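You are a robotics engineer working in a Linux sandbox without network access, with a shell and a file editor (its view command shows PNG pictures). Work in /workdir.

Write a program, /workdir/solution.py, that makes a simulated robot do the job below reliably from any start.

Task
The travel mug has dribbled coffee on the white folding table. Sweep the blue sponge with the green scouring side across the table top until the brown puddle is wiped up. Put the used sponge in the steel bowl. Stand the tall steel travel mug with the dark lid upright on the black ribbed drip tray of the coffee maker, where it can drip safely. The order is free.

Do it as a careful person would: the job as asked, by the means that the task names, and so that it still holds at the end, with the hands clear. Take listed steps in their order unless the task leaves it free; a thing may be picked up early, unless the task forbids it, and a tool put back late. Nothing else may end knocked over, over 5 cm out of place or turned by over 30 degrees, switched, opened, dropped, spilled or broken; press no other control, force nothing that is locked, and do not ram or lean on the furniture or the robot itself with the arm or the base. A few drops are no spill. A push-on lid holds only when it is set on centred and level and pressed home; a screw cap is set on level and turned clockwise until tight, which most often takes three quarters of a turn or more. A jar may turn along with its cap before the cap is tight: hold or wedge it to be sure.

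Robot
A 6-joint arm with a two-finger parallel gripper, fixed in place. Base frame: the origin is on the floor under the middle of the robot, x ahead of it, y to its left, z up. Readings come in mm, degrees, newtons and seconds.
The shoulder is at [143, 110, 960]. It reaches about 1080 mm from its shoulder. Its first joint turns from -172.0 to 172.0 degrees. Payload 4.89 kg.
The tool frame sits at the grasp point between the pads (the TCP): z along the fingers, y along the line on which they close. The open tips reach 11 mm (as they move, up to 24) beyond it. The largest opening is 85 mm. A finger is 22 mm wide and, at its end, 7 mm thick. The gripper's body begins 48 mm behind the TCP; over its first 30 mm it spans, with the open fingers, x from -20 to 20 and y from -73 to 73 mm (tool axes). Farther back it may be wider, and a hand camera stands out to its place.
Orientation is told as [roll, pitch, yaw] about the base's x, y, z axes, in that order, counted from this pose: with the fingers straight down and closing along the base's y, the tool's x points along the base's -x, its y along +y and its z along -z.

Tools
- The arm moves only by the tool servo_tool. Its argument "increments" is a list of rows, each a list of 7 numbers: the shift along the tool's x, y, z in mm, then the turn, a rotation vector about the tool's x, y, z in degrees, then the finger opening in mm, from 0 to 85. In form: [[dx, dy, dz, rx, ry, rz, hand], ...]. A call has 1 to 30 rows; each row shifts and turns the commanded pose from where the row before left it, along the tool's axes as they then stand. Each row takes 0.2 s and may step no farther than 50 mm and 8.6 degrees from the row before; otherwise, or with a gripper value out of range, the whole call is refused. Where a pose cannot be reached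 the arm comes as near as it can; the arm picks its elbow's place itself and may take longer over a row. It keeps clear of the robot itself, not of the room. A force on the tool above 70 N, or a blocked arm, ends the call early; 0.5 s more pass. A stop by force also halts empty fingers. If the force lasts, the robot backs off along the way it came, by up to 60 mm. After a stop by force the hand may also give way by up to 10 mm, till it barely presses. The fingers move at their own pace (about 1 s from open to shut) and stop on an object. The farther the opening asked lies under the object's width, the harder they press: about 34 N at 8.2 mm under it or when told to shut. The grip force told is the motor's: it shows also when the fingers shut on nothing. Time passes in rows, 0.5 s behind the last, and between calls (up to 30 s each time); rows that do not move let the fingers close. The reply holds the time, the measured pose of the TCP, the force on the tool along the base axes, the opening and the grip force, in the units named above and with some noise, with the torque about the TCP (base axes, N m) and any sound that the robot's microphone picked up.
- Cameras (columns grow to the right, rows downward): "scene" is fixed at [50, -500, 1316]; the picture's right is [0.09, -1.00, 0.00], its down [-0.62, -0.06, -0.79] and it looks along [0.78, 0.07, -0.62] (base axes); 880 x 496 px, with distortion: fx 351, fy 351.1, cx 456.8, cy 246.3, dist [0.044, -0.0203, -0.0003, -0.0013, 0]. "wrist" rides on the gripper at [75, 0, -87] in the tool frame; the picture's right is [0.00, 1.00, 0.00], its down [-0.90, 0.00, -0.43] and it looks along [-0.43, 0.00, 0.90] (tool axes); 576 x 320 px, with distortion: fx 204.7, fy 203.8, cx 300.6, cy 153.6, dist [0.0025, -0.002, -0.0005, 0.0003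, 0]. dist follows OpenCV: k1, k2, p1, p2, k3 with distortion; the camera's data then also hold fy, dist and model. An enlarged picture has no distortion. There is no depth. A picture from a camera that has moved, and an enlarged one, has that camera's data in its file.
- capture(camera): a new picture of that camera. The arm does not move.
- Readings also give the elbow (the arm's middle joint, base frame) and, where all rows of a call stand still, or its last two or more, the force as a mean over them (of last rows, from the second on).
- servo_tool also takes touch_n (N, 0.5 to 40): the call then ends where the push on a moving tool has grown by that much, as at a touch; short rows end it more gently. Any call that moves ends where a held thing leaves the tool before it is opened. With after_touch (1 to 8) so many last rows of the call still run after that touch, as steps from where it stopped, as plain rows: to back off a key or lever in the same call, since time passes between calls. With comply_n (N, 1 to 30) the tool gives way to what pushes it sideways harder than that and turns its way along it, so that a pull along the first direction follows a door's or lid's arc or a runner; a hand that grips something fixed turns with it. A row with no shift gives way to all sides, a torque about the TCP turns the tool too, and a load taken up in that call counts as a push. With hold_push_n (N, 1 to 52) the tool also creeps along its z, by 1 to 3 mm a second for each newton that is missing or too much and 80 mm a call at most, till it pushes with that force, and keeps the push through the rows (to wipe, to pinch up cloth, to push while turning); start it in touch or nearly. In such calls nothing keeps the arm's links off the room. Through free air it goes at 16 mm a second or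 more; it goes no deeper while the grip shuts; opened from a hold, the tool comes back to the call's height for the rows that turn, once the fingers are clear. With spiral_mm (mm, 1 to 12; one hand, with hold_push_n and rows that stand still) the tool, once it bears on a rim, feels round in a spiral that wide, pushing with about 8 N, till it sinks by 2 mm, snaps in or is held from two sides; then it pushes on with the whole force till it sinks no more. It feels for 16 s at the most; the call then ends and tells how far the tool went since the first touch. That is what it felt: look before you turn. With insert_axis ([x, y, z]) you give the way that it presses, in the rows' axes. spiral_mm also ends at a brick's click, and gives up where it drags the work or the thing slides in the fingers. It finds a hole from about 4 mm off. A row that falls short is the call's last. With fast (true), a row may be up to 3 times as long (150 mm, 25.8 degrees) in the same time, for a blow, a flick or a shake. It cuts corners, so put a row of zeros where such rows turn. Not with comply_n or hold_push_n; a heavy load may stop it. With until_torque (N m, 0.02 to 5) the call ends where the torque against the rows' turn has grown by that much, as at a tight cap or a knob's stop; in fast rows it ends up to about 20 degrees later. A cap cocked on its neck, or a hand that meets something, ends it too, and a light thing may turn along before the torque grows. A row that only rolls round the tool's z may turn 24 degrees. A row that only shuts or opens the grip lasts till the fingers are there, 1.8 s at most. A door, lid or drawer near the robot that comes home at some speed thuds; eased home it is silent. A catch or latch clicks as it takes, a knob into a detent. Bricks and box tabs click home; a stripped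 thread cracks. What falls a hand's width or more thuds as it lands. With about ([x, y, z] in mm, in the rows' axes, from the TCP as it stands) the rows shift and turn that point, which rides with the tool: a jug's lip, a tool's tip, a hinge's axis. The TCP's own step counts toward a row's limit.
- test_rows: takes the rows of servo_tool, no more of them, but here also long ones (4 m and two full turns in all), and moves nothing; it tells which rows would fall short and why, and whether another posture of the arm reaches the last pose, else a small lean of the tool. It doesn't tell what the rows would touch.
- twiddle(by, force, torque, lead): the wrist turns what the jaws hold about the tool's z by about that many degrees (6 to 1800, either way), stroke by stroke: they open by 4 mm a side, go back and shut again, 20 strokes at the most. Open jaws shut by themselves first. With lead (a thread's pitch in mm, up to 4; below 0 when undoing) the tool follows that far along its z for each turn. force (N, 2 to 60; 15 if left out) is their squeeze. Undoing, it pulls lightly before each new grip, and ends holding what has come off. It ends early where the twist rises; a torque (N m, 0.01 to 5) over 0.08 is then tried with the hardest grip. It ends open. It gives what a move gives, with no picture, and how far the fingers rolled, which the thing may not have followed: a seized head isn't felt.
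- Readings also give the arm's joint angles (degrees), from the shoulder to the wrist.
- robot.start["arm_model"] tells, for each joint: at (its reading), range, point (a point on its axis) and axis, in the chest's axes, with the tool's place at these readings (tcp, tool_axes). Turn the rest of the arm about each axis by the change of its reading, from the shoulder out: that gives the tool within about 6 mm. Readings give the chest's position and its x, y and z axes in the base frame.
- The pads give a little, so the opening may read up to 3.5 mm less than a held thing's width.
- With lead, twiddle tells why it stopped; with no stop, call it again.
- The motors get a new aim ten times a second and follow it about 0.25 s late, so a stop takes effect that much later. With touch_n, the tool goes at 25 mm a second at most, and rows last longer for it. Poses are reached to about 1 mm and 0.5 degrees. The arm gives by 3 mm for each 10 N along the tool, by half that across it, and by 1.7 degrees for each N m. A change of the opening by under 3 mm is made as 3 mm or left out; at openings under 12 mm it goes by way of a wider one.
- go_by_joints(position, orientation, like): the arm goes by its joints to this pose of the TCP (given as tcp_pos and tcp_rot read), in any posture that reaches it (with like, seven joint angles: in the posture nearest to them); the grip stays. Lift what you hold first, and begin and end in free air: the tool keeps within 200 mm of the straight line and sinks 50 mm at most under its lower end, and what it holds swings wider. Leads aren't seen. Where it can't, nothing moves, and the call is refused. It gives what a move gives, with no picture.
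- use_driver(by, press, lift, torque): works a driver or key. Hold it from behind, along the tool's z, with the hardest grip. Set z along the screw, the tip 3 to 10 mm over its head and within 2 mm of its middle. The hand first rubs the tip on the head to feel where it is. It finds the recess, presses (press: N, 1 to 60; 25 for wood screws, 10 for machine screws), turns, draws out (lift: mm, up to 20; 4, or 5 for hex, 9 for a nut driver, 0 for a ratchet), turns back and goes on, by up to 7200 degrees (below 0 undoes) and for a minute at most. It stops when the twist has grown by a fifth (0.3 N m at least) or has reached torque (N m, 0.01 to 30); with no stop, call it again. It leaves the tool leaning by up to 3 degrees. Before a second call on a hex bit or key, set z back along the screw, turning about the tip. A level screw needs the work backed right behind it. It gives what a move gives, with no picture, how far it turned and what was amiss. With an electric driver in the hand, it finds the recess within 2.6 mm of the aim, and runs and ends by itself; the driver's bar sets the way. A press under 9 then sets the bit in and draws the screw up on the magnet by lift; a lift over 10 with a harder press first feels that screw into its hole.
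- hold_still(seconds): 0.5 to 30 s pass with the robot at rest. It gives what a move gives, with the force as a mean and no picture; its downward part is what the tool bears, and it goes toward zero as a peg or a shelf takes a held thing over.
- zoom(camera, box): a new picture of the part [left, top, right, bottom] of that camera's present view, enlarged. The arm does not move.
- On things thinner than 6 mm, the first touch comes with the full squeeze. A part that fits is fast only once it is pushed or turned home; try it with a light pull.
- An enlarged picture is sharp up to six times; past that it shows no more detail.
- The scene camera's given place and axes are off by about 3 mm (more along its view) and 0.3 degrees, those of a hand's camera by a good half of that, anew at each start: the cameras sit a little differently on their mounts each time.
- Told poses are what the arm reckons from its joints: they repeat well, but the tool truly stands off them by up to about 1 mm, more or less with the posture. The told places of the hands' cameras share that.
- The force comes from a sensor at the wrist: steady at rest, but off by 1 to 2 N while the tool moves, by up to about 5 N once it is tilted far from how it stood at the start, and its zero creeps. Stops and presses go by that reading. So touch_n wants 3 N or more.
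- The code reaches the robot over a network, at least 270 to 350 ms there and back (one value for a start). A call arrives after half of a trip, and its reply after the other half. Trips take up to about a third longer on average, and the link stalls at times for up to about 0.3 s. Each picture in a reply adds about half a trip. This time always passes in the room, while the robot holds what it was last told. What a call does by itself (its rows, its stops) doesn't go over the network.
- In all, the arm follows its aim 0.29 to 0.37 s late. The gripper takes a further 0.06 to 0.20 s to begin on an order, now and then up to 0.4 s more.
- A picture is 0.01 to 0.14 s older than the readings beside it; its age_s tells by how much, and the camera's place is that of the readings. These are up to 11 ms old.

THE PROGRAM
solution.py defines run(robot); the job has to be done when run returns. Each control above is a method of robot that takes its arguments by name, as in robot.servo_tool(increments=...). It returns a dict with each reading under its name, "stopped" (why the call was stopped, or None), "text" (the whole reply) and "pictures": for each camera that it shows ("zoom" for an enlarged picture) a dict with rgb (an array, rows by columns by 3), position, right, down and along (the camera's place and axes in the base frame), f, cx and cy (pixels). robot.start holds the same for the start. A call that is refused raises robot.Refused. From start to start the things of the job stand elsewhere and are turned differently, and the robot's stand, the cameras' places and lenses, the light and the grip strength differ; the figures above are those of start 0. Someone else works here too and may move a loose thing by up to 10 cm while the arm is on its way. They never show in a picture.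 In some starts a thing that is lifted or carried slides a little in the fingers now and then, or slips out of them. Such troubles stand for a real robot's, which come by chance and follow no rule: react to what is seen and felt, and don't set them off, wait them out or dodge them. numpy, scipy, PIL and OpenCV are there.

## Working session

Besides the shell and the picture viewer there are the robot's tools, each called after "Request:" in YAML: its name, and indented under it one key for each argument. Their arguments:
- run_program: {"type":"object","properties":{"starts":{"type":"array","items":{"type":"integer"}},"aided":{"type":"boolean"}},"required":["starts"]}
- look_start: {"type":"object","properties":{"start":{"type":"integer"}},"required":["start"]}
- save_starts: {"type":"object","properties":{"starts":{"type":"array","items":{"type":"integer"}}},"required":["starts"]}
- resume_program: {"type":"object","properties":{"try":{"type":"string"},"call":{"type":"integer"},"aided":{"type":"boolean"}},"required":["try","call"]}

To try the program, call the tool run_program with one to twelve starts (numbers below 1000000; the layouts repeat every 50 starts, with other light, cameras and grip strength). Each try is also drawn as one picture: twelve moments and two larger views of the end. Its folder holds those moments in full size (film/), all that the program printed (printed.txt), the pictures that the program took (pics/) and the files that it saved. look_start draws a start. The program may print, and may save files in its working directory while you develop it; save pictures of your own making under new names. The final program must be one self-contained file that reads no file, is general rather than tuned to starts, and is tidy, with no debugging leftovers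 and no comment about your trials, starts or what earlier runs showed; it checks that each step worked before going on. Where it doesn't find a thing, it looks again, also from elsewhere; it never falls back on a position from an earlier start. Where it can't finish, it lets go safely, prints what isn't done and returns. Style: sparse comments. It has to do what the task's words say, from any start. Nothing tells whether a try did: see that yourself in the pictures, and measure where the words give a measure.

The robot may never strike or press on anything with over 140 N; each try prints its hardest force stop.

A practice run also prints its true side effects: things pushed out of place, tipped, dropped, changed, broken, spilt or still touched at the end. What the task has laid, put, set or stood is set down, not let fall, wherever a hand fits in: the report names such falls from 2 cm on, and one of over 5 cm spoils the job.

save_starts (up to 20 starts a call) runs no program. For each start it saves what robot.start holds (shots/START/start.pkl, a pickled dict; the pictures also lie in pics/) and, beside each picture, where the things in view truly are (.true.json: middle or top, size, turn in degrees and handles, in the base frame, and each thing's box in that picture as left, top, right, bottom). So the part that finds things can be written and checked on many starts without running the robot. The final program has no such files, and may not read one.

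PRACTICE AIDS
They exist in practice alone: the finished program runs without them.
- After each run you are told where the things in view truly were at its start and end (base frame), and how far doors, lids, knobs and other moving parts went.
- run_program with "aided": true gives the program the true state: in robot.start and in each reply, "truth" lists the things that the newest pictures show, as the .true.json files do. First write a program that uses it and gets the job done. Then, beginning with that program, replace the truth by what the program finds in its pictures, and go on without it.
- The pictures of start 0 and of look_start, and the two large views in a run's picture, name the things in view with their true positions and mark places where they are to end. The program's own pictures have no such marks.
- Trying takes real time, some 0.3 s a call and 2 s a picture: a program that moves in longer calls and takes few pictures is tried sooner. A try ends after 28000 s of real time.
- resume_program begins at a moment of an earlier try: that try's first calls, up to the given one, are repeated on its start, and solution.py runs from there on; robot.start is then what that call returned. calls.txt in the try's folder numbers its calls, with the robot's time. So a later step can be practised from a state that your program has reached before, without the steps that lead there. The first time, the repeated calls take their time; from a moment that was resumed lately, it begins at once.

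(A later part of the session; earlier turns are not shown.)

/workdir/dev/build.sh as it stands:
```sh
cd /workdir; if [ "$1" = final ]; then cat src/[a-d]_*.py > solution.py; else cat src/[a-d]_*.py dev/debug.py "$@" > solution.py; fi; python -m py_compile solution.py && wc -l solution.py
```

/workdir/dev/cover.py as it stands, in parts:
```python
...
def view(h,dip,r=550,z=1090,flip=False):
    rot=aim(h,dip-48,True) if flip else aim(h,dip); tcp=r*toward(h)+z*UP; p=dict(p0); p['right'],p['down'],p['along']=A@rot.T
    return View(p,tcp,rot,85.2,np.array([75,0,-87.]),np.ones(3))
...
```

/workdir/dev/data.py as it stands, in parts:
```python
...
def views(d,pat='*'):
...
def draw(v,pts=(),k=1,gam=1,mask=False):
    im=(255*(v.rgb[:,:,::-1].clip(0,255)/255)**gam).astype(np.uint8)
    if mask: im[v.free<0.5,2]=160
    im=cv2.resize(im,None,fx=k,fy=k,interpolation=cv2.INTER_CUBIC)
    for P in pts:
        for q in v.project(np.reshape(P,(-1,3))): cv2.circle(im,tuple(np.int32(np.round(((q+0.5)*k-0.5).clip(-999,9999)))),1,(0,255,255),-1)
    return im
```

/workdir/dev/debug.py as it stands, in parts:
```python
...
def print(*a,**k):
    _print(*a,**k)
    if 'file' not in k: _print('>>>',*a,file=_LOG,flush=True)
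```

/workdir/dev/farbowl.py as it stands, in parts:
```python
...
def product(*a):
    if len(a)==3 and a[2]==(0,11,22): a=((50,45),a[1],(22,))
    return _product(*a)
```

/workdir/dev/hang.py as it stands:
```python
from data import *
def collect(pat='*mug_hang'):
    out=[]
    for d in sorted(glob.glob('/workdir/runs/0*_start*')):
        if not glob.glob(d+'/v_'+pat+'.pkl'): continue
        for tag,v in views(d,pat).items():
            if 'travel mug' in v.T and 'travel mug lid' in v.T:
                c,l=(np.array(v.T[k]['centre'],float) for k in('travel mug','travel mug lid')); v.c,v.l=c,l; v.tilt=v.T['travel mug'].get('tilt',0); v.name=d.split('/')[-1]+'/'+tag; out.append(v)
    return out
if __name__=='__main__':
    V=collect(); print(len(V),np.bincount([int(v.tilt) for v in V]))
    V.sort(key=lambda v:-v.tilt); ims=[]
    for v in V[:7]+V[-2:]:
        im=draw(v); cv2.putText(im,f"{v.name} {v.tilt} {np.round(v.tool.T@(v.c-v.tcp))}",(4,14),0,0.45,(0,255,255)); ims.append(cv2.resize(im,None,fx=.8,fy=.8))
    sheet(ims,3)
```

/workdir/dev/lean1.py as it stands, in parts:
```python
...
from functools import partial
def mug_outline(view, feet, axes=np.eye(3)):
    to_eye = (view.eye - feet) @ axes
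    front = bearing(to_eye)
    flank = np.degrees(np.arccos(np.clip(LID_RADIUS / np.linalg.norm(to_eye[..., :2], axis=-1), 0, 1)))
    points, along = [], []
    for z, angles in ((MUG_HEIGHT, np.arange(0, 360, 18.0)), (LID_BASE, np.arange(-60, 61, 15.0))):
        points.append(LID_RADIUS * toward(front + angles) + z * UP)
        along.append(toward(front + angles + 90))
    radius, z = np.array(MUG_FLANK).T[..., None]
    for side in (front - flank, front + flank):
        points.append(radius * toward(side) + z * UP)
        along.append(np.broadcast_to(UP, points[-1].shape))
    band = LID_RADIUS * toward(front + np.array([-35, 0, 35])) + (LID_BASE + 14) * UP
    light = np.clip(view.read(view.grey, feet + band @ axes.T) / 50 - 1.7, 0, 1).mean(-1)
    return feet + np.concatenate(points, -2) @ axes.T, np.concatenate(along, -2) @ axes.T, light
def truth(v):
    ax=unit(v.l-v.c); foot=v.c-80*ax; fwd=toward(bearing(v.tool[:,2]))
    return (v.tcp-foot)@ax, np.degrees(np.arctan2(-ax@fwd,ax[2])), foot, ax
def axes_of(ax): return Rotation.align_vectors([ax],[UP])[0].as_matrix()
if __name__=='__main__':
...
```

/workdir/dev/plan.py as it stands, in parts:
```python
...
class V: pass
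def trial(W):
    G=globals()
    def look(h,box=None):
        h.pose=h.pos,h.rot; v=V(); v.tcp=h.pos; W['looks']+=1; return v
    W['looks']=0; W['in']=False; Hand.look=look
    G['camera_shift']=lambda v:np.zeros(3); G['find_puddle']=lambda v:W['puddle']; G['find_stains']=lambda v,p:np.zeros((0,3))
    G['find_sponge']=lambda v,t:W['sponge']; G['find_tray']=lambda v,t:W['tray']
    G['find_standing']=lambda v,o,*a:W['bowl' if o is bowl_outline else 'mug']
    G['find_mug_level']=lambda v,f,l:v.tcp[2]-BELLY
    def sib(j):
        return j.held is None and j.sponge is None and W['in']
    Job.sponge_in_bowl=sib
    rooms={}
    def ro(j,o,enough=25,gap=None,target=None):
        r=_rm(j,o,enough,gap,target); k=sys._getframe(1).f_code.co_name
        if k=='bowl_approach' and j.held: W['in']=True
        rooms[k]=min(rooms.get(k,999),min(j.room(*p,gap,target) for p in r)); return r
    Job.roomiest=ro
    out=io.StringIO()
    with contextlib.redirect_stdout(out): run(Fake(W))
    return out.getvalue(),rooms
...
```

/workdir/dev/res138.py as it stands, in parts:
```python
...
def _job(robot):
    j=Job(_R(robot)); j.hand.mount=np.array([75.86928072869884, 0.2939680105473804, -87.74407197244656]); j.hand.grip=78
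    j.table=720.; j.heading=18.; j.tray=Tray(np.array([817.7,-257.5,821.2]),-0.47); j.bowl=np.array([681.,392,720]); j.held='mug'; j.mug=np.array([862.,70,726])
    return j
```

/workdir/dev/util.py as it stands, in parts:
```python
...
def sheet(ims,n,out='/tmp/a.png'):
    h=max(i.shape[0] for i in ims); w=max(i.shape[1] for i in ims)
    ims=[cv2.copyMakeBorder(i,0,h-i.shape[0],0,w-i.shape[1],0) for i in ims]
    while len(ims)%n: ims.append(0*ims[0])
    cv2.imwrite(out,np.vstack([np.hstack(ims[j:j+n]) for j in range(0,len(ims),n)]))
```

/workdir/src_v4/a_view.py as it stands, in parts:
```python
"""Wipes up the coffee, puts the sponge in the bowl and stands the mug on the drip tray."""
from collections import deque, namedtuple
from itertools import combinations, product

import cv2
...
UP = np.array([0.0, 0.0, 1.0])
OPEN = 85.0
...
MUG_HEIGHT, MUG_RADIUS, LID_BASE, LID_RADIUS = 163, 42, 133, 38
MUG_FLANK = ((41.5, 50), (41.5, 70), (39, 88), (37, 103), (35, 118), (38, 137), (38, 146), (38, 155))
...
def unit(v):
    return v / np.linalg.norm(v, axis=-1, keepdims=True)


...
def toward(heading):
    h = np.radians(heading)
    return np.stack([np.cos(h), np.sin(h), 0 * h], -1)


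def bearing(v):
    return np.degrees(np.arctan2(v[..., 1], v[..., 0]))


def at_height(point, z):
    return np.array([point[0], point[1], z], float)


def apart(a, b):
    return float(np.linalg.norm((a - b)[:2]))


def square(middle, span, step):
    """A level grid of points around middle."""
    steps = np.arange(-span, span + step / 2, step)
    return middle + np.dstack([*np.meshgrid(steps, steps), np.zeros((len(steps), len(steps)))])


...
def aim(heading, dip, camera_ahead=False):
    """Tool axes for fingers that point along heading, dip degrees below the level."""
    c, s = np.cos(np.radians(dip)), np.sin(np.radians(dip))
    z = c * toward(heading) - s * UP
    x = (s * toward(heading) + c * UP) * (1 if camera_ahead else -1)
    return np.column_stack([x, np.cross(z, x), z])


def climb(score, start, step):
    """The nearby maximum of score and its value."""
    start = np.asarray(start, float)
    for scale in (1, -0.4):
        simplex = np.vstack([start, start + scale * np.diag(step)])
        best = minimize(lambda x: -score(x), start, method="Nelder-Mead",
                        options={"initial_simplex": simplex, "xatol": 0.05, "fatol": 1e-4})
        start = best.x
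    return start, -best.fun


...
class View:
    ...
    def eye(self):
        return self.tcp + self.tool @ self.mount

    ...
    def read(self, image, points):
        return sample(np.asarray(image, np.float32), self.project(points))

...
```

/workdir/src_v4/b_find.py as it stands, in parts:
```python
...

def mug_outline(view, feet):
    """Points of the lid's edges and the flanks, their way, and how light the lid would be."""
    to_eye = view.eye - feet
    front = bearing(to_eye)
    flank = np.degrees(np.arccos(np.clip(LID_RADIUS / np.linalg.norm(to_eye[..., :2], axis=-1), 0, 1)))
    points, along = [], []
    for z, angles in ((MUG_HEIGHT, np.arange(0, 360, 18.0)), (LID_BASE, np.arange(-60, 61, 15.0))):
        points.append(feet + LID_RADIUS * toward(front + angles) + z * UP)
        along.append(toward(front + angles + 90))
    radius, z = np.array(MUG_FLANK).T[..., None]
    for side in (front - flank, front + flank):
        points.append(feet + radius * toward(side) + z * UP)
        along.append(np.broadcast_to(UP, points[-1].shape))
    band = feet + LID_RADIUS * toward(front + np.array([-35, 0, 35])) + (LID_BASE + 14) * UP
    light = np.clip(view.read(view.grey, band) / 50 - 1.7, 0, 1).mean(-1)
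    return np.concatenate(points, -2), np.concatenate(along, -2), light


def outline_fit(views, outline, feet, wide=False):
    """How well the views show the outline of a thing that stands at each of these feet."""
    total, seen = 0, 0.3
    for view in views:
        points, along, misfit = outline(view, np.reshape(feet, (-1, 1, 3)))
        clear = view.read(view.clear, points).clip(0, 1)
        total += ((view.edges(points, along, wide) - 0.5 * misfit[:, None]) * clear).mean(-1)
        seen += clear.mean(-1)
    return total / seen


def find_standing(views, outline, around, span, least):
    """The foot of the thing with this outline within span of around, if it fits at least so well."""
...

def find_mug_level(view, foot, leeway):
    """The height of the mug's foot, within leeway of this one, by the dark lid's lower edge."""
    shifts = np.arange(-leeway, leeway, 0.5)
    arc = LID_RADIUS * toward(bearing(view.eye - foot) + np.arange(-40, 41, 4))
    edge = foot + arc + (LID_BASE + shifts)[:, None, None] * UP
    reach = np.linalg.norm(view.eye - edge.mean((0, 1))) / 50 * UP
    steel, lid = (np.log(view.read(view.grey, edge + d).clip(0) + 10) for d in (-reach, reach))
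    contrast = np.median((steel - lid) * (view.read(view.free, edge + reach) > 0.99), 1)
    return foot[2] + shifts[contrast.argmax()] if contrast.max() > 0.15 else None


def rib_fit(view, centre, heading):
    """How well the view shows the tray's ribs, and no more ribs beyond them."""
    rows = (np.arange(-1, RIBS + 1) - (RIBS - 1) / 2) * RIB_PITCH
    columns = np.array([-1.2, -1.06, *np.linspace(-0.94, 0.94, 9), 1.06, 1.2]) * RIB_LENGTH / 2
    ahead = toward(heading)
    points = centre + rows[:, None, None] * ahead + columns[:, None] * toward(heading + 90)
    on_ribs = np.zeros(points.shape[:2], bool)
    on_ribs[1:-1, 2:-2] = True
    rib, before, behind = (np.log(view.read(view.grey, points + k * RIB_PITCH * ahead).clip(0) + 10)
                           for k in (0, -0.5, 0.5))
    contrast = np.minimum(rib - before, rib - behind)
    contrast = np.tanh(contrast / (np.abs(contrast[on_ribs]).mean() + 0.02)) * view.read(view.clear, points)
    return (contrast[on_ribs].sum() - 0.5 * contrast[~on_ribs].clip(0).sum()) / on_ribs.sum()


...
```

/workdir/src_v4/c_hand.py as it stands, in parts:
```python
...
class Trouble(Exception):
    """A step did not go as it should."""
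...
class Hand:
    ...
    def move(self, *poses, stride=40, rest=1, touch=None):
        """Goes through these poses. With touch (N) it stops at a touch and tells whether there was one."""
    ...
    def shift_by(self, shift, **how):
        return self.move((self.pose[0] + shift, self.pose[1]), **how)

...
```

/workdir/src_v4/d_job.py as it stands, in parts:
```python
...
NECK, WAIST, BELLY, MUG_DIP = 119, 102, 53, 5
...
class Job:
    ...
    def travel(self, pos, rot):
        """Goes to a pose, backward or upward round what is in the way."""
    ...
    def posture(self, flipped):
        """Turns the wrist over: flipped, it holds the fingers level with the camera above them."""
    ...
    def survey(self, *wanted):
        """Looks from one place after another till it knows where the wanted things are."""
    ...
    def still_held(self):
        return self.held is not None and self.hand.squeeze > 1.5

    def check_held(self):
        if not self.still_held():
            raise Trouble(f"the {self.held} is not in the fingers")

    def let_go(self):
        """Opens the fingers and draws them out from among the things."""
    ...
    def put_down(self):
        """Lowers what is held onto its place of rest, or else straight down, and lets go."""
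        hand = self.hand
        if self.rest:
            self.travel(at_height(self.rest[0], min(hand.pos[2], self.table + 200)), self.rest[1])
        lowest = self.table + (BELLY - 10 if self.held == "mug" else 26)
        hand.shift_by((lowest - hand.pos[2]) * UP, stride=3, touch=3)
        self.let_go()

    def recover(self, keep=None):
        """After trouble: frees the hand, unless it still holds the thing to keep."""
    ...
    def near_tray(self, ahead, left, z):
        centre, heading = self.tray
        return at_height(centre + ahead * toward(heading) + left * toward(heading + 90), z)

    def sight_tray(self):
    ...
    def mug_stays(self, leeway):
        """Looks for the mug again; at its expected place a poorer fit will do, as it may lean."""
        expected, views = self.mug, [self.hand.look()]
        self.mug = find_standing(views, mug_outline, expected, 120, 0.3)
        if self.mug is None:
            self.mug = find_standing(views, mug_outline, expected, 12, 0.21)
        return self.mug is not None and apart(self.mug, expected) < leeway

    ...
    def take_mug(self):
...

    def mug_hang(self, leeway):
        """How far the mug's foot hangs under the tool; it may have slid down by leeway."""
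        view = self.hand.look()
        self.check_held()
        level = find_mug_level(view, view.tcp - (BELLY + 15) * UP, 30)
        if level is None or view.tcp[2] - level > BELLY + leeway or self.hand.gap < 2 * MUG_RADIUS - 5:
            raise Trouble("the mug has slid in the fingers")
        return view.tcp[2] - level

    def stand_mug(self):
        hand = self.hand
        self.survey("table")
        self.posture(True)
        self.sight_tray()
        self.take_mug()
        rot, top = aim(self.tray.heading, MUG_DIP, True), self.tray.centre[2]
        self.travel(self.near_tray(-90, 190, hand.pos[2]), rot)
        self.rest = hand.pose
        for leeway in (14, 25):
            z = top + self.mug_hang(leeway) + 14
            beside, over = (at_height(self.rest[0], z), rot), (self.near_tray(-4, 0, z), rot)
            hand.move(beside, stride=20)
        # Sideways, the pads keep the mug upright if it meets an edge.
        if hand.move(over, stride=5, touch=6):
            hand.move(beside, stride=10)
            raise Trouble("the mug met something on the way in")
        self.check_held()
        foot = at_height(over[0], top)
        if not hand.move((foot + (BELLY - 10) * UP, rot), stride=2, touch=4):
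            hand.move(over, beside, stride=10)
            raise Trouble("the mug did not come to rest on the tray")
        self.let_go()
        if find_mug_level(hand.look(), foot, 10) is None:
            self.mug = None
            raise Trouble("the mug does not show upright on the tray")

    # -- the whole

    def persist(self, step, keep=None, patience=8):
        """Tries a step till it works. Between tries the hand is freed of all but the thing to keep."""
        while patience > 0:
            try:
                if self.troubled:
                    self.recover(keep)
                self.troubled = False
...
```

```bash
cd /workdir; python - <<'E'
import re
def sub(f,a,b):
    s=open(f).read(); assert s.count(a)==1,(f,a,s.count(a)); open(f,'w').write(s.replace(a,b))
A,B,D='src/a_view.py','src/b_find.py','src/d_job.py'
sub(A,"from collections import deque, namedtuple\n","from collections import deque, namedtuple\nfrom functools import partial\n")
sub(A,'''def climb(score''','''def leaning(heading, lean, aside=0):
    """Axes of a thing whose top leans toward heading, and aside to the right of that."""
    return Rotation.from_rotvec(lean * toward(heading + 90) + aside * toward(heading), degrees=True).as_matrix()


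def climb(score''')
s=open(B).read()
i,j=s.index("def mug_outline"),s.index("def outline_fit")
s=s[:i]+'''def mug_outline(view, feet, axes=np.eye(3)):
    """Points of the lid's edges and the flanks, their way, and how light the lid would be."""
    to_eye = (view.eye - feet) @ axes
    front = bearing(to_eye)
    flank = np.degrees(np.arccos(np.clip(LID_RADIUS / np.linalg.norm(to_eye[..., :2], axis=-1), 0, 1)))
    points, along = [], []
    for z, angles in ((MUG_HEIGHT, np.arange(0, 360, 18.0)), (LID_BASE, np.arange(-60, 61, 15.0))):
        points.append(LID_RADIUS * toward(front + angles) + z * UP)
        along.append(toward(front + angles + 90))
    radius, z = np.array(MUG_FLANK).T[..., None]
    for side in (front - flank, front + flank):
        points.append(radius * toward(side) + z * UP)
        along.append(np.broadcast_to(UP, points[-1].shape))
    band = LID_RADIUS * toward(front + np.array([-35, 0, 35])) + (LID_BASE + 14) * UP
    light = np.clip(view.read(view.grey, feet + band @ axes.T) / 50 - 1.7, 0, 1).mean(-1)
    return feet + np.concatenate(points, -2) @ axes.T, np.concatenate(along, -2) @ axes.T, light


'''+s[j:]
i,j=s.index("def find_mug_level"),s.index("def rib_fit")
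s=s[:i]+'''def find_leaning_mug(view, around):
    """The point under the middle of a mug that leans near around, as it does on the edge of a mat."""
    def fit(x, wide):
        axes = leaning(0, *x[3:])
        foot = x[:3] + MUG_HEIGHT / 2 * (UP - axes[:, 2])
        doubt = 4e-4 * ((x[2] - around[2]) ** 2 + x[3:] @ x[3:])
        return outline_fit([view], partial(mug_outline, axes=axes), foot, wide)[0] - doubt

    trials = [np.r_[point, 5 * toward(way)[:2]] for point in square(around, 16, 4).reshape(-1, 3)
              for way in range(0, 360, 45)]
    best = max(trials, key=lambda x: fit(x, True))
    for wide in (True, False):
        best, value = climb(partial(fit, wide=wide), best, (3, 3, 3, 2, 2))
    return best[:3] if value > 0.3 else None


def find_mug_foot(view, foot, leeway, axes=np.eye(3)):
    """The mug's foot, within leeway of this one along its axis, by the dark lid's lower edge."""
    feet = foot + np.arange(-leeway, leeway, 0.5)[:, None, None] * axes[:, 2]
    arc = LID_RADIUS * toward(bearing((view.eye - foot) @ axes) + np.arange(-40, 41, 4))
    edge = feet + (arc + LID_BASE * UP) @ axes.T
    reach = np.linalg.norm(view.eye - edge.mean((0, 1))) / 50 * axes[:, 2]
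    steel, lid = (np.log(view.read(view.grey, edge + d).clip(0) + 10) for d in (-reach, reach))
    contrast = np.median((steel - lid) * (view.read(view.free, edge + reach) > 0.99), 1)
    return feet[contrast.argmax(), 0] if contrast.max() > 0.15 else None


def find_held_mug(view):
    """How far the held mug's foot lies from the tool, and by how many degrees it leans toward the hand."""
    # Leaning by about 20 degrees, the lid is at the lens and the picture goes black.
    if np.percentile(view.grey[:200, 220:380], 5) < 8:
        return np.inf, 20
    best = 0, np.inf, 0
    for lean, aside in product(range(-16, 17), range(-5, 6)):
        axes = leaning(bearing(-view.tool[:, 2]), lean, aside)
        foot = find_mug_foot(view, view.tcp - 68 * axes[:, 2], 30, axes)
        if foot is not None:
            fit = outline_fit([view], partial(mug_outline, axes=axes), foot, True)[0] - 0.002 * np.hypot(lean, aside)
            best = max(best, (fit, np.linalg.norm(view.tcp - foot), lean))
    return best[1:]


'''+s[j:]
open(B,'w').write(s)
E
cd dev; cat > lean9.py <<'E'
from hang import *
_cl=climb; F=[]
def climb(*a):
    r=_cl(*a); F.append(r[1]); return r
import data; data.climb=climb
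def tr(v):
    c,l=(np.array(v.T[k]['centre'],float) for k in('travel mug','travel mug lid')); return c,unit(l-c)
V=views('/workdir/runs/031_start138','*mug_stays'); rng=np.random.default_rng(0)
for tag,v in list(V.items())[6:26]:
    c,ax=tr(v); ex=at_height(c,720)+np.r_[rng.uniform(-10,10,2),0]+8*ax*[1,1,0]
    F.clear(); a=find_standing([v],mug_outline,ex,120,0.3); f1=max(F[1::2]); t=time.time(); b=find_leaning_mug(v,ex)
    print(tag,round(np.linalg.norm(v.eye-c)),v.T['travel mug'].get('tilt'),'upright',None if a is None else a-c+80*UP,round(f1,2),'lean',None if b is None else b-c+80*UP,round(F[-1],2),round(time.time()-t,1))
E
python lean9.py
```

```text
31_mug_stays 341 5 upright [-2.4 -5.4  0.5] 0.38 lean [-1.7  0.5  1.3] 0.49 0.6
32_mug_stays 322 5 upright None 0.26 lean [ 2.3  0.1 -0.7] 0.37 0.6
33_mug_stays 199 5 upright None 0.19 lean [1.5 0.4 0.5] 0.4 0.6
35_mug_stays 320 5 upright None 0.28 lean [ 0.9 -0.3 -0.7] 0.38 0.7
36_mug_stays 198 5 upright None 0.16 lean [1.8 0.1 0.6] 0.41 0.6
38_mug_stays 321 5 upright None 0.27 lean [-0.1  0.3  0.1] 0.38 0.6
39_mug_stays 200 5 upright None 0.16 lean [1.5 0.4 0.8] 0.41 0.7
41_mug_stays 322 5 upright None 0.28 lean [ 0.5 -0.1  0.3] 0.39 0.6
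42_mug_stays 198 5 upright None 0.15 lean [1.5 0.2 0.6] 0.41 0.6
44_mug_stays 320 5 upright None 0.26 lean [ 1.4 -0.1 -0. ] 0.39 0.6
45_mug_stays 201 5 upright None 0.16 lean [ 1.6 -0.1  0.8] 0.43 0.7
48_mug_stays 321 5 upright None 0.27 lean [ 1.3  0.6 -0.3] 0.38 0.6
49_mug_stays 198 5 upright None 0.16 lean [1.8 0.1 0.8] 0.41 0.6
51_mug_stays 321 5 upright None 0.26 lean [0.5 0.7 0. ] 0.39 0.6
52_mug_stays 200 5 upright None 0.16 lean [ 1.5 -0.1  0.6] 0.42 0.6
54_mug_stays 320 5 upright None 0.28 lean [0.7 0.  0.1] 0.39 0.5
55_mug_stays 198 5 upright None 0.17 lean [1.3 0.3 0.7] 0.4 0.6
57_mug_stays 321 5 upright None 0.27 lean [ 1.4 -0.3 -0.6] 0.38 0.5
58_mug_stays 199 5 upright None 0.16 lean [1.4 0.2 0.6] 0.41 0.8
60_mug_stays 321 5 upright None 0.27 lean [ 3.9 -0.8 -0.9] 0.38 0.6
```

```bash
cd /workdir/dev; cat > lean10.py <<'E'
from hang import *
import data
_cl=data.climb; F=[]
def climb(*a):
    r=_cl(*a); F.append(r[1]); return r
data.climb=climb
rng=np.random.default_rng(0); R=[]; N=[]
for d in sorted(glob.glob('/workdir/runs/02[4-9]_start*')+glob.glob('/workdir/runs/031_start*')):
    if d.endswith('138'): continue
    for tag,v in list(views(d,'*mug_stays').items())[:4]:
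        if 'travel mug' not in v.T or not v.T['travel mug'].get('box',1): continue
        c=np.array(v.T['travel mug']['centre'],float); foot=c-80*UP
        if np.linalg.norm(v.eye-c)>420: continue
        ex=foot+np.r_[rng.uniform(-5,5,2),0]
        a=find_standing([v],mug_outline,ex,40,0.3)
        if a is None: continue
        b=find_leaning_mug(v,ex); f=F[-1]
        find_leaning_mug(v,ex+70*toward(rng.uniform(0,360))); g=F[-1]
        R.append([np.linalg.norm(v.eye-c),apart(a,foot),abs(a[2]-foot[2]),*((99,99) if b is None else (apart(b,foot),abs(b[2]-foot[2]))),f*100,g*100]); N.append(d[-12:]+tag)
R=np.array(R); print(len(R))
for lo,hi in((0,160),(160,260),(260,420)):
    m=(R[:,0]>lo)&(R[:,0]<=hi); print(lo,hi,m.sum()); print(np.percentile(R[m,1:],[0,50,90,100],axis=0))
E
python lean10.py
```

```text
54
0 160 17
[[ 0.1  0.   0.2  0.1 45.4 -9.6]
 [ 0.5  0.7  1.   0.9 50.3 10.8]
 [ 0.8  1.3  1.5  1.4 52.2 16.4]
 [ 2.   2.   1.5  2.  53.1 49.7]]
160 260 17
[[ 0.4  0.   0.2  0.  52.5  5.2]
 [ 1.1  1.   0.9  0.9 53.8  9.9]
 [ 1.4  1.5  1.7  1.6 55.6 15.4]
 [ 1.4  1.9  1.7  1.8 57.4 19. ]]
260 420 20
[[  0.2   0.3   0.5   0.6  48.7 -23.1]
 [  1.    1.6   1.4   1.9  52.1   8.1]
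 [  1.7   2.4   2.4   2.7  53.7  17.8]
 [  5.    2.6   2.9   2.9  54.8  53.2]]
```

```bash
cd /workdir/dev; cat > end1.py <<'E'
from hang import *
import data
_cl=data.climb; F=[]
def climb(*a):
    r=_cl(*a); F.append(r[1]); return r
data.climb=climb
rng=np.random.default_rng(0); R=[]; ims=[]
for d in sorted(glob.glob('/workdir/runs/0[12][0-9]_start*')+glob.glob('/workdir/runs/031_start*')):
    for tag,v in list(views(d,'*stand_mug').items())[-1:] if glob.glob(d+'/v_*stand_mug.pkl') else []:
        if 'travel mug' not in v.T: continue
        c=np.array(v.T['travel mug']['centre'],float); foot=c-80*UP
        if abs(foot[2]-820)>5: continue
        ex=foot+np.r_[rng.uniform(-5,5,2),0]; F.clear()
        a=find_standing([v],mug_outline,ex,30,0.0); f=max(F[1::2]); F.clear()
        find_standing([v],mug_outline,ex+60*toward(rng.uniform(0,360)),15,0.0); g=max(F[1::2])
        R.append([*(a-foot),f*100,g*100]); 
        if len(ims)<4: ims.append(draw(v,[mug_outline(v,a[None,None])[0]],gam=.7))
R=np.array(R); print(len(R)); print(np.percentile(R,[0,5,50,95,100],axis=0)); sheet(ims,2)
E
python end1.py
```

```text
55
[[-3.  -5.5 -1.3 23.7  5.5]
 [-2.6 -2.5 -0.8 24.8  6.1]
 [ 0.7  0.6  0.4 28.4 11.9]
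 [ 3.4  3.4  1.7 32.3 29. ]
 [ 8.1  3.9  2.4 36.7 31.1]]
```

```bash
cd /workdir; python - <<'E'
def sub(f,a,b):
    s=open(f).read(); assert s.count(a)==1,(f,a,s.count(a)); open(f,'w').write(s.replace(a,b))
D='src/d_job.py'
sub(D,'''            self.travel(at_height(self.rest[0], min(hand.pos[2], self.table + 200)), self.rest[1])
''','''            self.travel(at_height(self.rest[0], min(hand.pos[2], self.table + 200)), self.rest[1])
        if self.held == "mug":
            _, lean = find_held_mug(hand.look())
            if lean > 7:
                hand.move((hand.pos, aim(bearing(hand.rot[:, 2]), MUG_DIP + lean, True)))
''')
sub(D,'''        """Looks for the mug again; at its expected place a poorer fit will do, as it may lean."""
        expected, views = self.mug, [self.hand.look()]
        self.mug = find_standing(views, mug_outline, expected, 120, 0.3)
        if self.mug is None:
            self.mug = find_standing(views, mug_outline, expected, 12, 0.21)
''','''        expected, view = self.mug, self.hand.look()
        self.mug = find_standing([view], mug_outline, expected, 120, 0.3)
        if self.mug is None:
            self.mug = find_leaning_mug(view, expected)
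''')
s=open(D).read()
i,j=s.index("    def mug_hang"),s.index("    # -- the whole")
s=s[:i]+'''    def mug_hang(self, leeway):
        """How far the mug's foot hangs under the tool; it may have slid down by leeway."""
        hang, lean = find_held_mug(self.hand.look())
        self.check_held()
        if hang > BELLY + leeway or abs(lean) > 10 or self.hand.gap < 2 * MUG_RADIUS - 5:
            raise Trouble("the mug has slid in the fingers")
        return hang

    def stand_mug(self):
        hand = self.hand
        self.survey("table")
        self.posture(True)
        self.sight_tray()
        self.take_mug()
        rot, top = aim(self.tray.heading, MUG_DIP, True), self.tray.centre[2]
        self.travel(self.near_tray(-130, 190, hand.pos[2]), rot)
        self.rest = hand.pose
        for leeway in (14, 25):
            z = top + self.mug_hang(leeway) + 14
            hand.move((at_height(self.rest[0], z), rot), stride=20)
        # Sideways, the pads keep the mug upright if it meets an edge.
        beside, over = (self.near_tray(-90, 190, z), rot), (self.near_tray(-4, 0, z), rot)
        if hand.move(beside, over, stride=5, touch=6):
            hand.move(beside, stride=10)
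            raise Trouble("the mug met something on the way in")
        _, lean = find_held_mug(hand.look())
        if self.still_held():
            # A leaning mug rights itself about its rim, which takes it ahead.
            hand.shift_by(-1.2 * max(lean, 0) * toward(self.tray.heading), stride=5)
            if not hand.shift_by((top + BELLY - 10 - z) * UP, stride=2, touch=4):
                hand.move(over, beside, stride=10)
                raise Trouble("the mug did not come to rest on the tray")
        self.let_go()
        if find_standing([hand.look()], mug_outline, self.tray.centre, 16, 0.17) is None:
            self.mug = None
            raise Trouble("the mug does not show upright on the tray")

'''+s[j:]
open(D,'w').write(s)
sub('dev/debug.py',"'find_mug_level'","'find_held_mug','find_leaning_mug'")
E
cat dev/plan.py; cat dev/hooks.py dev/slip.py dev/mugonly.py | head -120
```

```text
import sys,glob,pickle,io,contextlib,collections; import numpy as np
for f in sorted(glob.glob('/workdir/src/[a-d]_*.py')): exec(compile(open(f).read(),f,'exec'))
np.set_printoptions(precision=0,suppress=True,linewidth=200)
START=pickle.load(open('/workdir/shots/0/start.pkl','rb'))
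class Fake:
    class Refused(Exception): pass
    def __init__(s,W):
        s.start=START; s.W=W; s.arm=Arm(START); s.pos=np.array(START['tcp_pos'],float); s.rot=DOWN.copy(); s.q=np.array(START['joint angles'],float); s.gap=85; s.sq=0; s.trace=[]
        if 'start' in W:
            s.pos=W['start']; b=bearing(s.pos); s.q=s.arm.solve(s.pos,DOWN,[b-20,0,0,95,95,90,b-20]); s.start={**START,**s.reply()}
    def reply(s,stopped=None):
        return {'stopped':stopped,'tcp_pos':s.pos,'tcp_rot':Rotation.from_matrix(s.rot@DOWN).as_euler('xyz',degrees=True),'joint angles':s.q,'wrist_force':[0,0,0],'finger_gap':s.gap,'gripper_force':s.sq}
    def servo_tool(s,increments,touch_n=None):
        for r in increments:
            s.pos=s.pos+s.rot@r[:3]; s.rot=s.rot@Rotation.from_rotvec(r[3:6],degrees=True).as_matrix()
        q=s.arm.solve(s.pos,s.rot,s.q+np.r_[np.zeros(6),sum(r[5] for r in increments)])
        if q is not None: s.q=q; s.q[6]=wrap(s.q[6])
        g=r[6]; s.gap=82 if 74<g<80 else g; s.sq=20 if g<50 or 74<g<80 else 0
        return s.reply('force' if touch_n==4 and 74<g<80 else None)
    def test_rows(s,increments): return ''
    def hold_still(s,seconds): return s.reply()
    def go_by_joints(s,position,orientation,like):
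        s.pos=np.array(position); s.rot=Rotation.from_euler('xyz',orientation,degrees=True).as_matrix()@DOWN; s.q=np.array(like); return s.reply()
class V: pass
def trial(W):
    G=globals()
    def look(h,box=None):
        h.pose=h.pos,h.rot; v=V(); v.tcp=h.pos; W['looks']+=1; return v
    W['looks']=0; W['in']=False; Hand.look=look
    G['camera_shift']=lambda v:np.zeros(3); G['find_puddle']=lambda v:W['puddle']; G['find_stains']=lambda v,p:np.zeros((0,3))
    G['find_sponge']=lambda v,t:W['sponge']; G['find_tray']=lambda v,t:W['tray']
    G['find_standing']=lambda v,o,*a:W['bowl' if o is bowl_outline else 'mug']
    G['find_mug_level']=lambda v,f,l:v.tcp[2]-BELLY
    def sib(j):
        return j.held is None and j.sponge is None and W['in']
    Job.sponge_in_bowl=sib
    rooms={}
    def ro(j,o,enough=25,gap=None,target=None):
        r=_rm(j,o,enough,gap,target); k=sys._getframe(1).f_code.co_name
        if k=='bowl_approach' and j.held: W['in']=True
        rooms[k]=min(rooms.get(k,999),min(j.room(*p,gap,target) for p in r)); return r
    Job.roomiest=ro
    out=io.StringIO()
    with contextlib.redirect_stdout(out): run(Fake(W))
    return out.getvalue(),rooms
_rm=Job.roomiest
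U,Vv=toward(-45.),toward(45.)
def world(seed,margin):
    rng=np.random.default_rng(seed)
    mug=rng.choice([760,810,860,910,960] if margin>50 else [810,860,910])*U+rng.choice([20,70,120])*Vv+720*UP
    tray=Tray(mug+(-265,-201,100),-45.); pud=mug+(-85,266,1.5); ang=np.arange(0,360,10.)
    puddle=np.vstack([pud+k*np.c_[38*np.cos(np.radians(ang)),25*np.sin(np.radians(ang)),0*ang] for k in(.5,1)])
    while True:
        sp=mug+rng.uniform(-400,-130+margin)*U+rng.uniform(-360-margin,50+margin)*Vv
        bw=mug+rng.uniform(-240-margin,100+margin)*U+rng.uniform(130-margin,400+margin)*Vv
        m=mug+6*UP+(rng.uniform(0,margin)*toward(rng.uniform(0,360)) if rng.random()<.3 else 0)
        loc=np.array([(sp-tray.centre)@U,(sp-tray.centre)@Vv])
        if apart(sp,bw)>170 and apart(sp,m)>130 and apart(sp,pud)>110 and apart(bw,pud)>135 and apart(bw,m)>150 and not(loc[0]>-190 and loc[1]<180) and (m-tray.centre)@Vv>190 and np.hypot(*bw[:2])<1100: break
    return dict(sponge=Sponge(sp,rng.uniform(0,180),(90,60,32)),bowl=bw,mug=m,tray=tray,puddle=puddle)
def job(a):
    W=turned(world(*a[:2]),a[2],a[0]); return (a[0],W,*trial(W))
def turned(W,facing,seed):
    t=facing+45; R=Rotation.from_euler('z',t,degrees=True).as_matrix(); rng=np.random.default_rng(seed)
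    return dict(sponge=Sponge(R@W['sponge'].foot,W['sponge'].heading+t,W['sponge'].size),bowl=R@W['bowl'],mug=R@W['mug'],tray=Tray(R@W['tray'].centre,W['tray'].heading+t),puddle=W['puddle']@R.T,
        start=rng.uniform(440,650)*toward(facing+rng.uniform(-37,48))+rng.uniform(1054,1150)*UP)
if __name__=='__main__':
    from multiprocessing import Pool
    a,b,m,f=map(int,sys.argv[1:5]); R=Pool(2).map(job,[(s,m,f) for s in range(a,b)],1); bad=0
    for s,W,out,rooms in R:
        low={k:round(v) for k,v in rooms.items() if v<4}
        if out!='Done.\n' or low:
            bad+=out!='Done.\n'; print(s,'sp',W['sponge'].foot[:2],round(W['sponge'].heading),'bowl',W['bowl'][:2],'mug',W['mug'][:2],'tray',W['tray'].centre[:2],dict(collections.Counter(out.splitlines())),low)
    print(bad,'of',len(R))

_H={'insp':0,'hang':0,'bowl':0}
def _drop(s):
    g=s.hand.grip; s.hand.set_grip(OPEN); s.hand.set_grip(g); _log('DROPPED'); raise Trouble('hook: dropped')
_ins=Job.inspect
def _inspect(s):
    r=_ins(s); _H['insp']+=1
    if _H['insp']==2: _drop(s)
    return r
Job.inspect=_inspect
_bs=Job.bowl_stays
def _bowl_stays(s):
    _H['bowl']+=1
    if _H['bowl']==1: _drop(s)
    return _bs(s)
Job.bowl_stays=_bowl_stays
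_mh=Job.mug_hang
def _mug_hang(s,l):
    r=_mh(s,l); _H['hang']+=1
    if _H['hang'] in (1,3): raise Trouble('hook: slid')
    return r
Job.mug_hang=_mug_hang

# emulated slip-outs: open the fingers for a moment at chosen places of the carry
_PLAN=None
_sm=Job.stand_mug
def _stand(s):
    global _PLAN
    if _PLAN is None:
        rng=np.random.default_rng(int(abs(s.bowl[0])/7+abs(s.bowl[1])/5))
        P=[('rise',.4),('rise',.7),('rise',1),('in',182),('in',170),('in',160),('in',150),('in',140)]
        _PLAN=[P[i] for i in list(rng.permutation(5)[:3])+list(5+rng.permutation(3)[:2])]
        _log('PLAN',_PLAN); _S['job']=s
    _S['armed']=True
    return _sm(s)
Job.stand_mug=_stand
_rows=Hand.rows
def _slrows(h,steps):
    rows=_rows(h,steps); j=_S.get('job')
    if not(j and j.held=='mug' and _PLAN and _S['armed'] and _tb.extract_stack()[-2].name=='move'): return rows
    d=steps[-1][0]-h.pose[0]; kind,at=_PLAN[0]; i=None
    left=np.array([(p-j.tray.centre)@toward(j.tray.heading+90) for p,_ in steps])
    if kind=='rise' and d[2]>60: i=int(at*(len(rows)-3))
    if kind=='low' and np.hypot(*d[:2])>60 and h.pos[2]<830: i=int(at*len(rows))
    if kind=='in' and left[0]>170 and left[-1]<10: i=int(np.argmin(abs(left-at)))
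    if i is not None:
        for r in rows[i:i+2]: r[6]=85.0
        _log('SLIP',_PLAN.pop(0)); _S['armed']=False
    return rows
Hand.rows=_slrows

_sv=Job.survey
def _survey(s,*w):
    if 'job' in _S and 'mug' in w and s.mug is None: _S['job'].quit=1; raise NotFound('hook: toppled?')
    return _sv(s,*w)
Job.survey=_survey

def _w(s):
    if not s.held: s.take_sponge()
Job.wipe=_w
```

```bash
cd /workdir; python - <<'E'
def sub(f,a,b):
    s=open(f).read(); assert s.count(a)==1,(f,a,s.count(a)); open(f,'w').write(s.replace(a,b))
D='src/d_job.py'
sub(D,"self.near_tray(-130, 190, hand.pos[2])","self.near_tray(-110, 190, hand.pos[2])")
sub(D,'''            hand.move((at_height(self.rest[0], z), rot), stride=20)
''','''            beside, over = (at_height(self.rest[0], z), rot), (self.near_tray(-4, 0, z), rot)
            hand.move(beside, stride=20)
''')
sub(D,'''        beside, over = (self.near_tray(-90, 190, z), rot), (self.near_tray(-4, 0, z), rot)
        if hand.move(beside, over, stride=5, touch=6):
''','''        if hand.move(over, stride=5, touch=6):
''')
sub('dev/plan.py',"G['find_mug_level']=lambda v,f,l:v.tcp[2]-BELLY","G['find_held_mug']=lambda v:(BELLY,0)")
E
cd dev; python plan.py 0 60 0 -45; python plan.py 0 60 0 0; sed -n 158,176p ../runs/031_start138/calls.txt | cut -c1-150
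```

```text
0 of 60
0 of 60
158 281.9 s capture
159 283.5 s servo_tool
160 290.5 s servo_tool
161 294.0 s servo_tool
162 299.4 s servo_tool
163 300.7 s servo_tool
164 301.1 s test_rows
165 302.4 s servo_tool
166 309.4 s servo_tool
167 312.3 s servo_tool
168 314.0 s servo_tool
169 316.4 s servo_tool
170 316.7 s test_rows
171 319.3 s servo_tool
172 319.6 s test_rows
173 321.8 s servo_tool
174 323.1 s hold_still
175 323.5 s zoom
176 325.2 s test_rows
```

```bash
cd /workdir; cat > dev/exp138c.py <<'E'
def run(robot):
    j=_job(robot); h=j.hand
    if h.gap<84: j.rest=h.pose; j.troubled=True
    else: j.held=None; h.grip=OPEN; j.mug=np.array([731.3,-67.6,720])
    print(j.persist(j.stand_mug), j.persist(j.stand_clear))
E
sh dev/build.sh dev/res138.py dev/exp138c.py
```

```text
1115 solution.py
```

Request:
resume_program:
  try: "031_start138"
  call: 162
  aided: true

```text
start 138: the program ran to its end; ended at 416 s after 64 calls; force stops 0; side effects: none; picture: runs/034_start138/film.png
truly, at the start (base frame, mm): sponge middle [627.0, -126.0, 736.0]; steel bowl middle [681.0, 392.0, 760.0], turned -128.0 degrees; travel mug middle [860.0, 70.0, 806.0], turned 180.0 degrees; coffee maker drip tray top [815.0, -260.0, 820.0], turned -90.0 degrees; coffee maker lid middle [812.0, -260.0, 1128.0], turned to -0.0 degrees (shut 0.0, open 80.0); coffee pod middle [770.0, -355.0, 750.0], turned -106.0 degrees; large cup key middle [915.0, -306.0, 1146.0], slid to -0.0 (shut 0.0, open 2.0); coffee pod middle [770.0, -426.0, 750.0], turned -69.0 degrees; coffee pod middle [770.0, -284.0, 750.0], turned -143.0 degrees; medium cup key middle [915.0, -259.0, 1146.0], slid to -0.0 (shut 0.0, open 2.0); pod coffee maker middle [877.0, -314.0, 971.0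], turned -90.0 degrees; small cup key middle [915.0, -212.0, 1146.0], slid to -0.0 (shut 0.0, open 2.0); coffee pod middle [770.0, -213.0, 750.0], turned 180.0 degrees; coffee maker water tank middle [938.0, -403.0, 932.0], turned -90.0 degrees
truly, at the end (base frame, mm): sponge middle [685.0, 391.0, 756.0]; steel bowl middle [681.0, 392.0, 760.0], turned -128.0 degrees; travel mug middle [821.0, -259.0, 900.0], turned 180.0 degrees; coffee maker drip tray top [815.0, -260.0, 820.0], turned -90.0 degrees; coffee maker lid middle [812.0, -260.0, 1128.0], turned to -0.0 degrees (shut 0.0, open 80.0); travel mug lid middle [821.0, -259.0, 968.0], turned 180.0 degrees
truly, parts that move: coffee maker lid turns from 0 (shut) to 80 (open) degrees: -0 at the start, -0 to -0 on the way, -0 at the end; large cup key slides from 0 (shut) to 2 (open) mm: -0 at the start, -0 to -0 on the way, -0 at the end; medium cup key slides from 0 (shut) to 2 (open) mm: -0 at the start, -0 to -0 on the way, -0 at the end; small cup key slides from 0 (shut) to 2 (open) mm: -0 at the start, -0 to -0 on the way, -0 at the end; pod drawer slides from 0 (shut) to 240 (open) mm: 0 at the start, 0 to 0 on the way, 0 at the end; coffee maker power key slides from 0 (shut) to 2 (open) mm: -0 at the start, -0 to -0 on the way, -0 at the end
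True True
```

Request:
resume_program:
  try: "031_start138"
  call: 171
  aided: true

```text
start 138: the program ran to its end; ended at 488 s after 93 calls; force stops 0; side effects: none; picture: runs/035_start138/film.png
truly, at the start (base frame, mm): sponge middle [627.0, -126.0, 736.0]; steel bowl middle [681.0, 392.0, 760.0], turned -128.0 degrees; travel mug middle [860.0, 70.0, 806.0], turned 180.0 degrees; coffee maker drip tray top [815.0, -260.0, 820.0], turned -90.0 degrees; coffee maker lid middle [812.0, -260.0, 1128.0], turned to -0.0 degrees (shut 0.0, open 80.0); coffee pod middle [770.0, -355.0, 750.0], turned -106.0 degrees; large cup key middle [915.0, -306.0, 1146.0], slid to -0.0 (shut 0.0, open 2.0); coffee pod middle [770.0, -426.0, 750.0], turned -69.0 degrees; coffee pod middle [770.0, -284.0, 750.0], turned -143.0 degrees; medium cup key middle [915.0, -259.0, 1146.0], slid to -0.0 (shut 0.0, open 2.0); pod coffee maker middle [877.0, -314.0, 971.0], turned -90.0 degrees; small cup key middle [915.0, -212.0, 1146.0], slid to -0.0 (shut 0.0, open 2.0); coffee pod middle [770.0, -213.0, 750.0], turned 180.0 degrees; coffee maker water tank middle [938.0, -403.0, 932.0], turned -90.0 degrees
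truly, at the end (base frame, mm): sponge middle [685.0, 391.0, 756.0]; steel bowl middle [681.0, 392.0, 760.0], turned -128.0 degrees; travel mug middle [818.0, -257.0, 900.0], turned -143.0 degrees; coffee maker drip tray top [815.0, -260.0, 820.0], turned -90.0 degrees; coffee maker lid middle [812.0, -260.0, 1128.0], turned to -0.0 degrees (shut 0.0, open 80.0); travel mug lid middle [818.0, -257.0, 968.0], turned -143.0 degrees
truly, parts that move: coffee maker lid turns from 0 (shut) to 80 (open) degrees: -0 at the start, -0 to -0 on the way, -0 at the end; large cup key slides from 0 (shut) to 2 (open) mm: -0 at the start, -0 to -0 on the way, -0 at the end; medium cup key slides from 0 (shut) to 2 (open) mm: -0 at the start, -0 to -0 on the way, -0 at the end; small cup key slides from 0 (shut) to 2 (open) mm: -0 at the start, -0 to -0 on the way, -0 at the end; pod drawer slides from 0 (shut) to 240 (open) mm: 0 at the start, 0 to 0 on the way, 0 at the end; coffee maker power key slides from 0 (shut) to 2 (open) mm: -0 at the start, -0 to -0 on the way, -0 at the end
Trouble: the mug has slid in the fingers
True True
```

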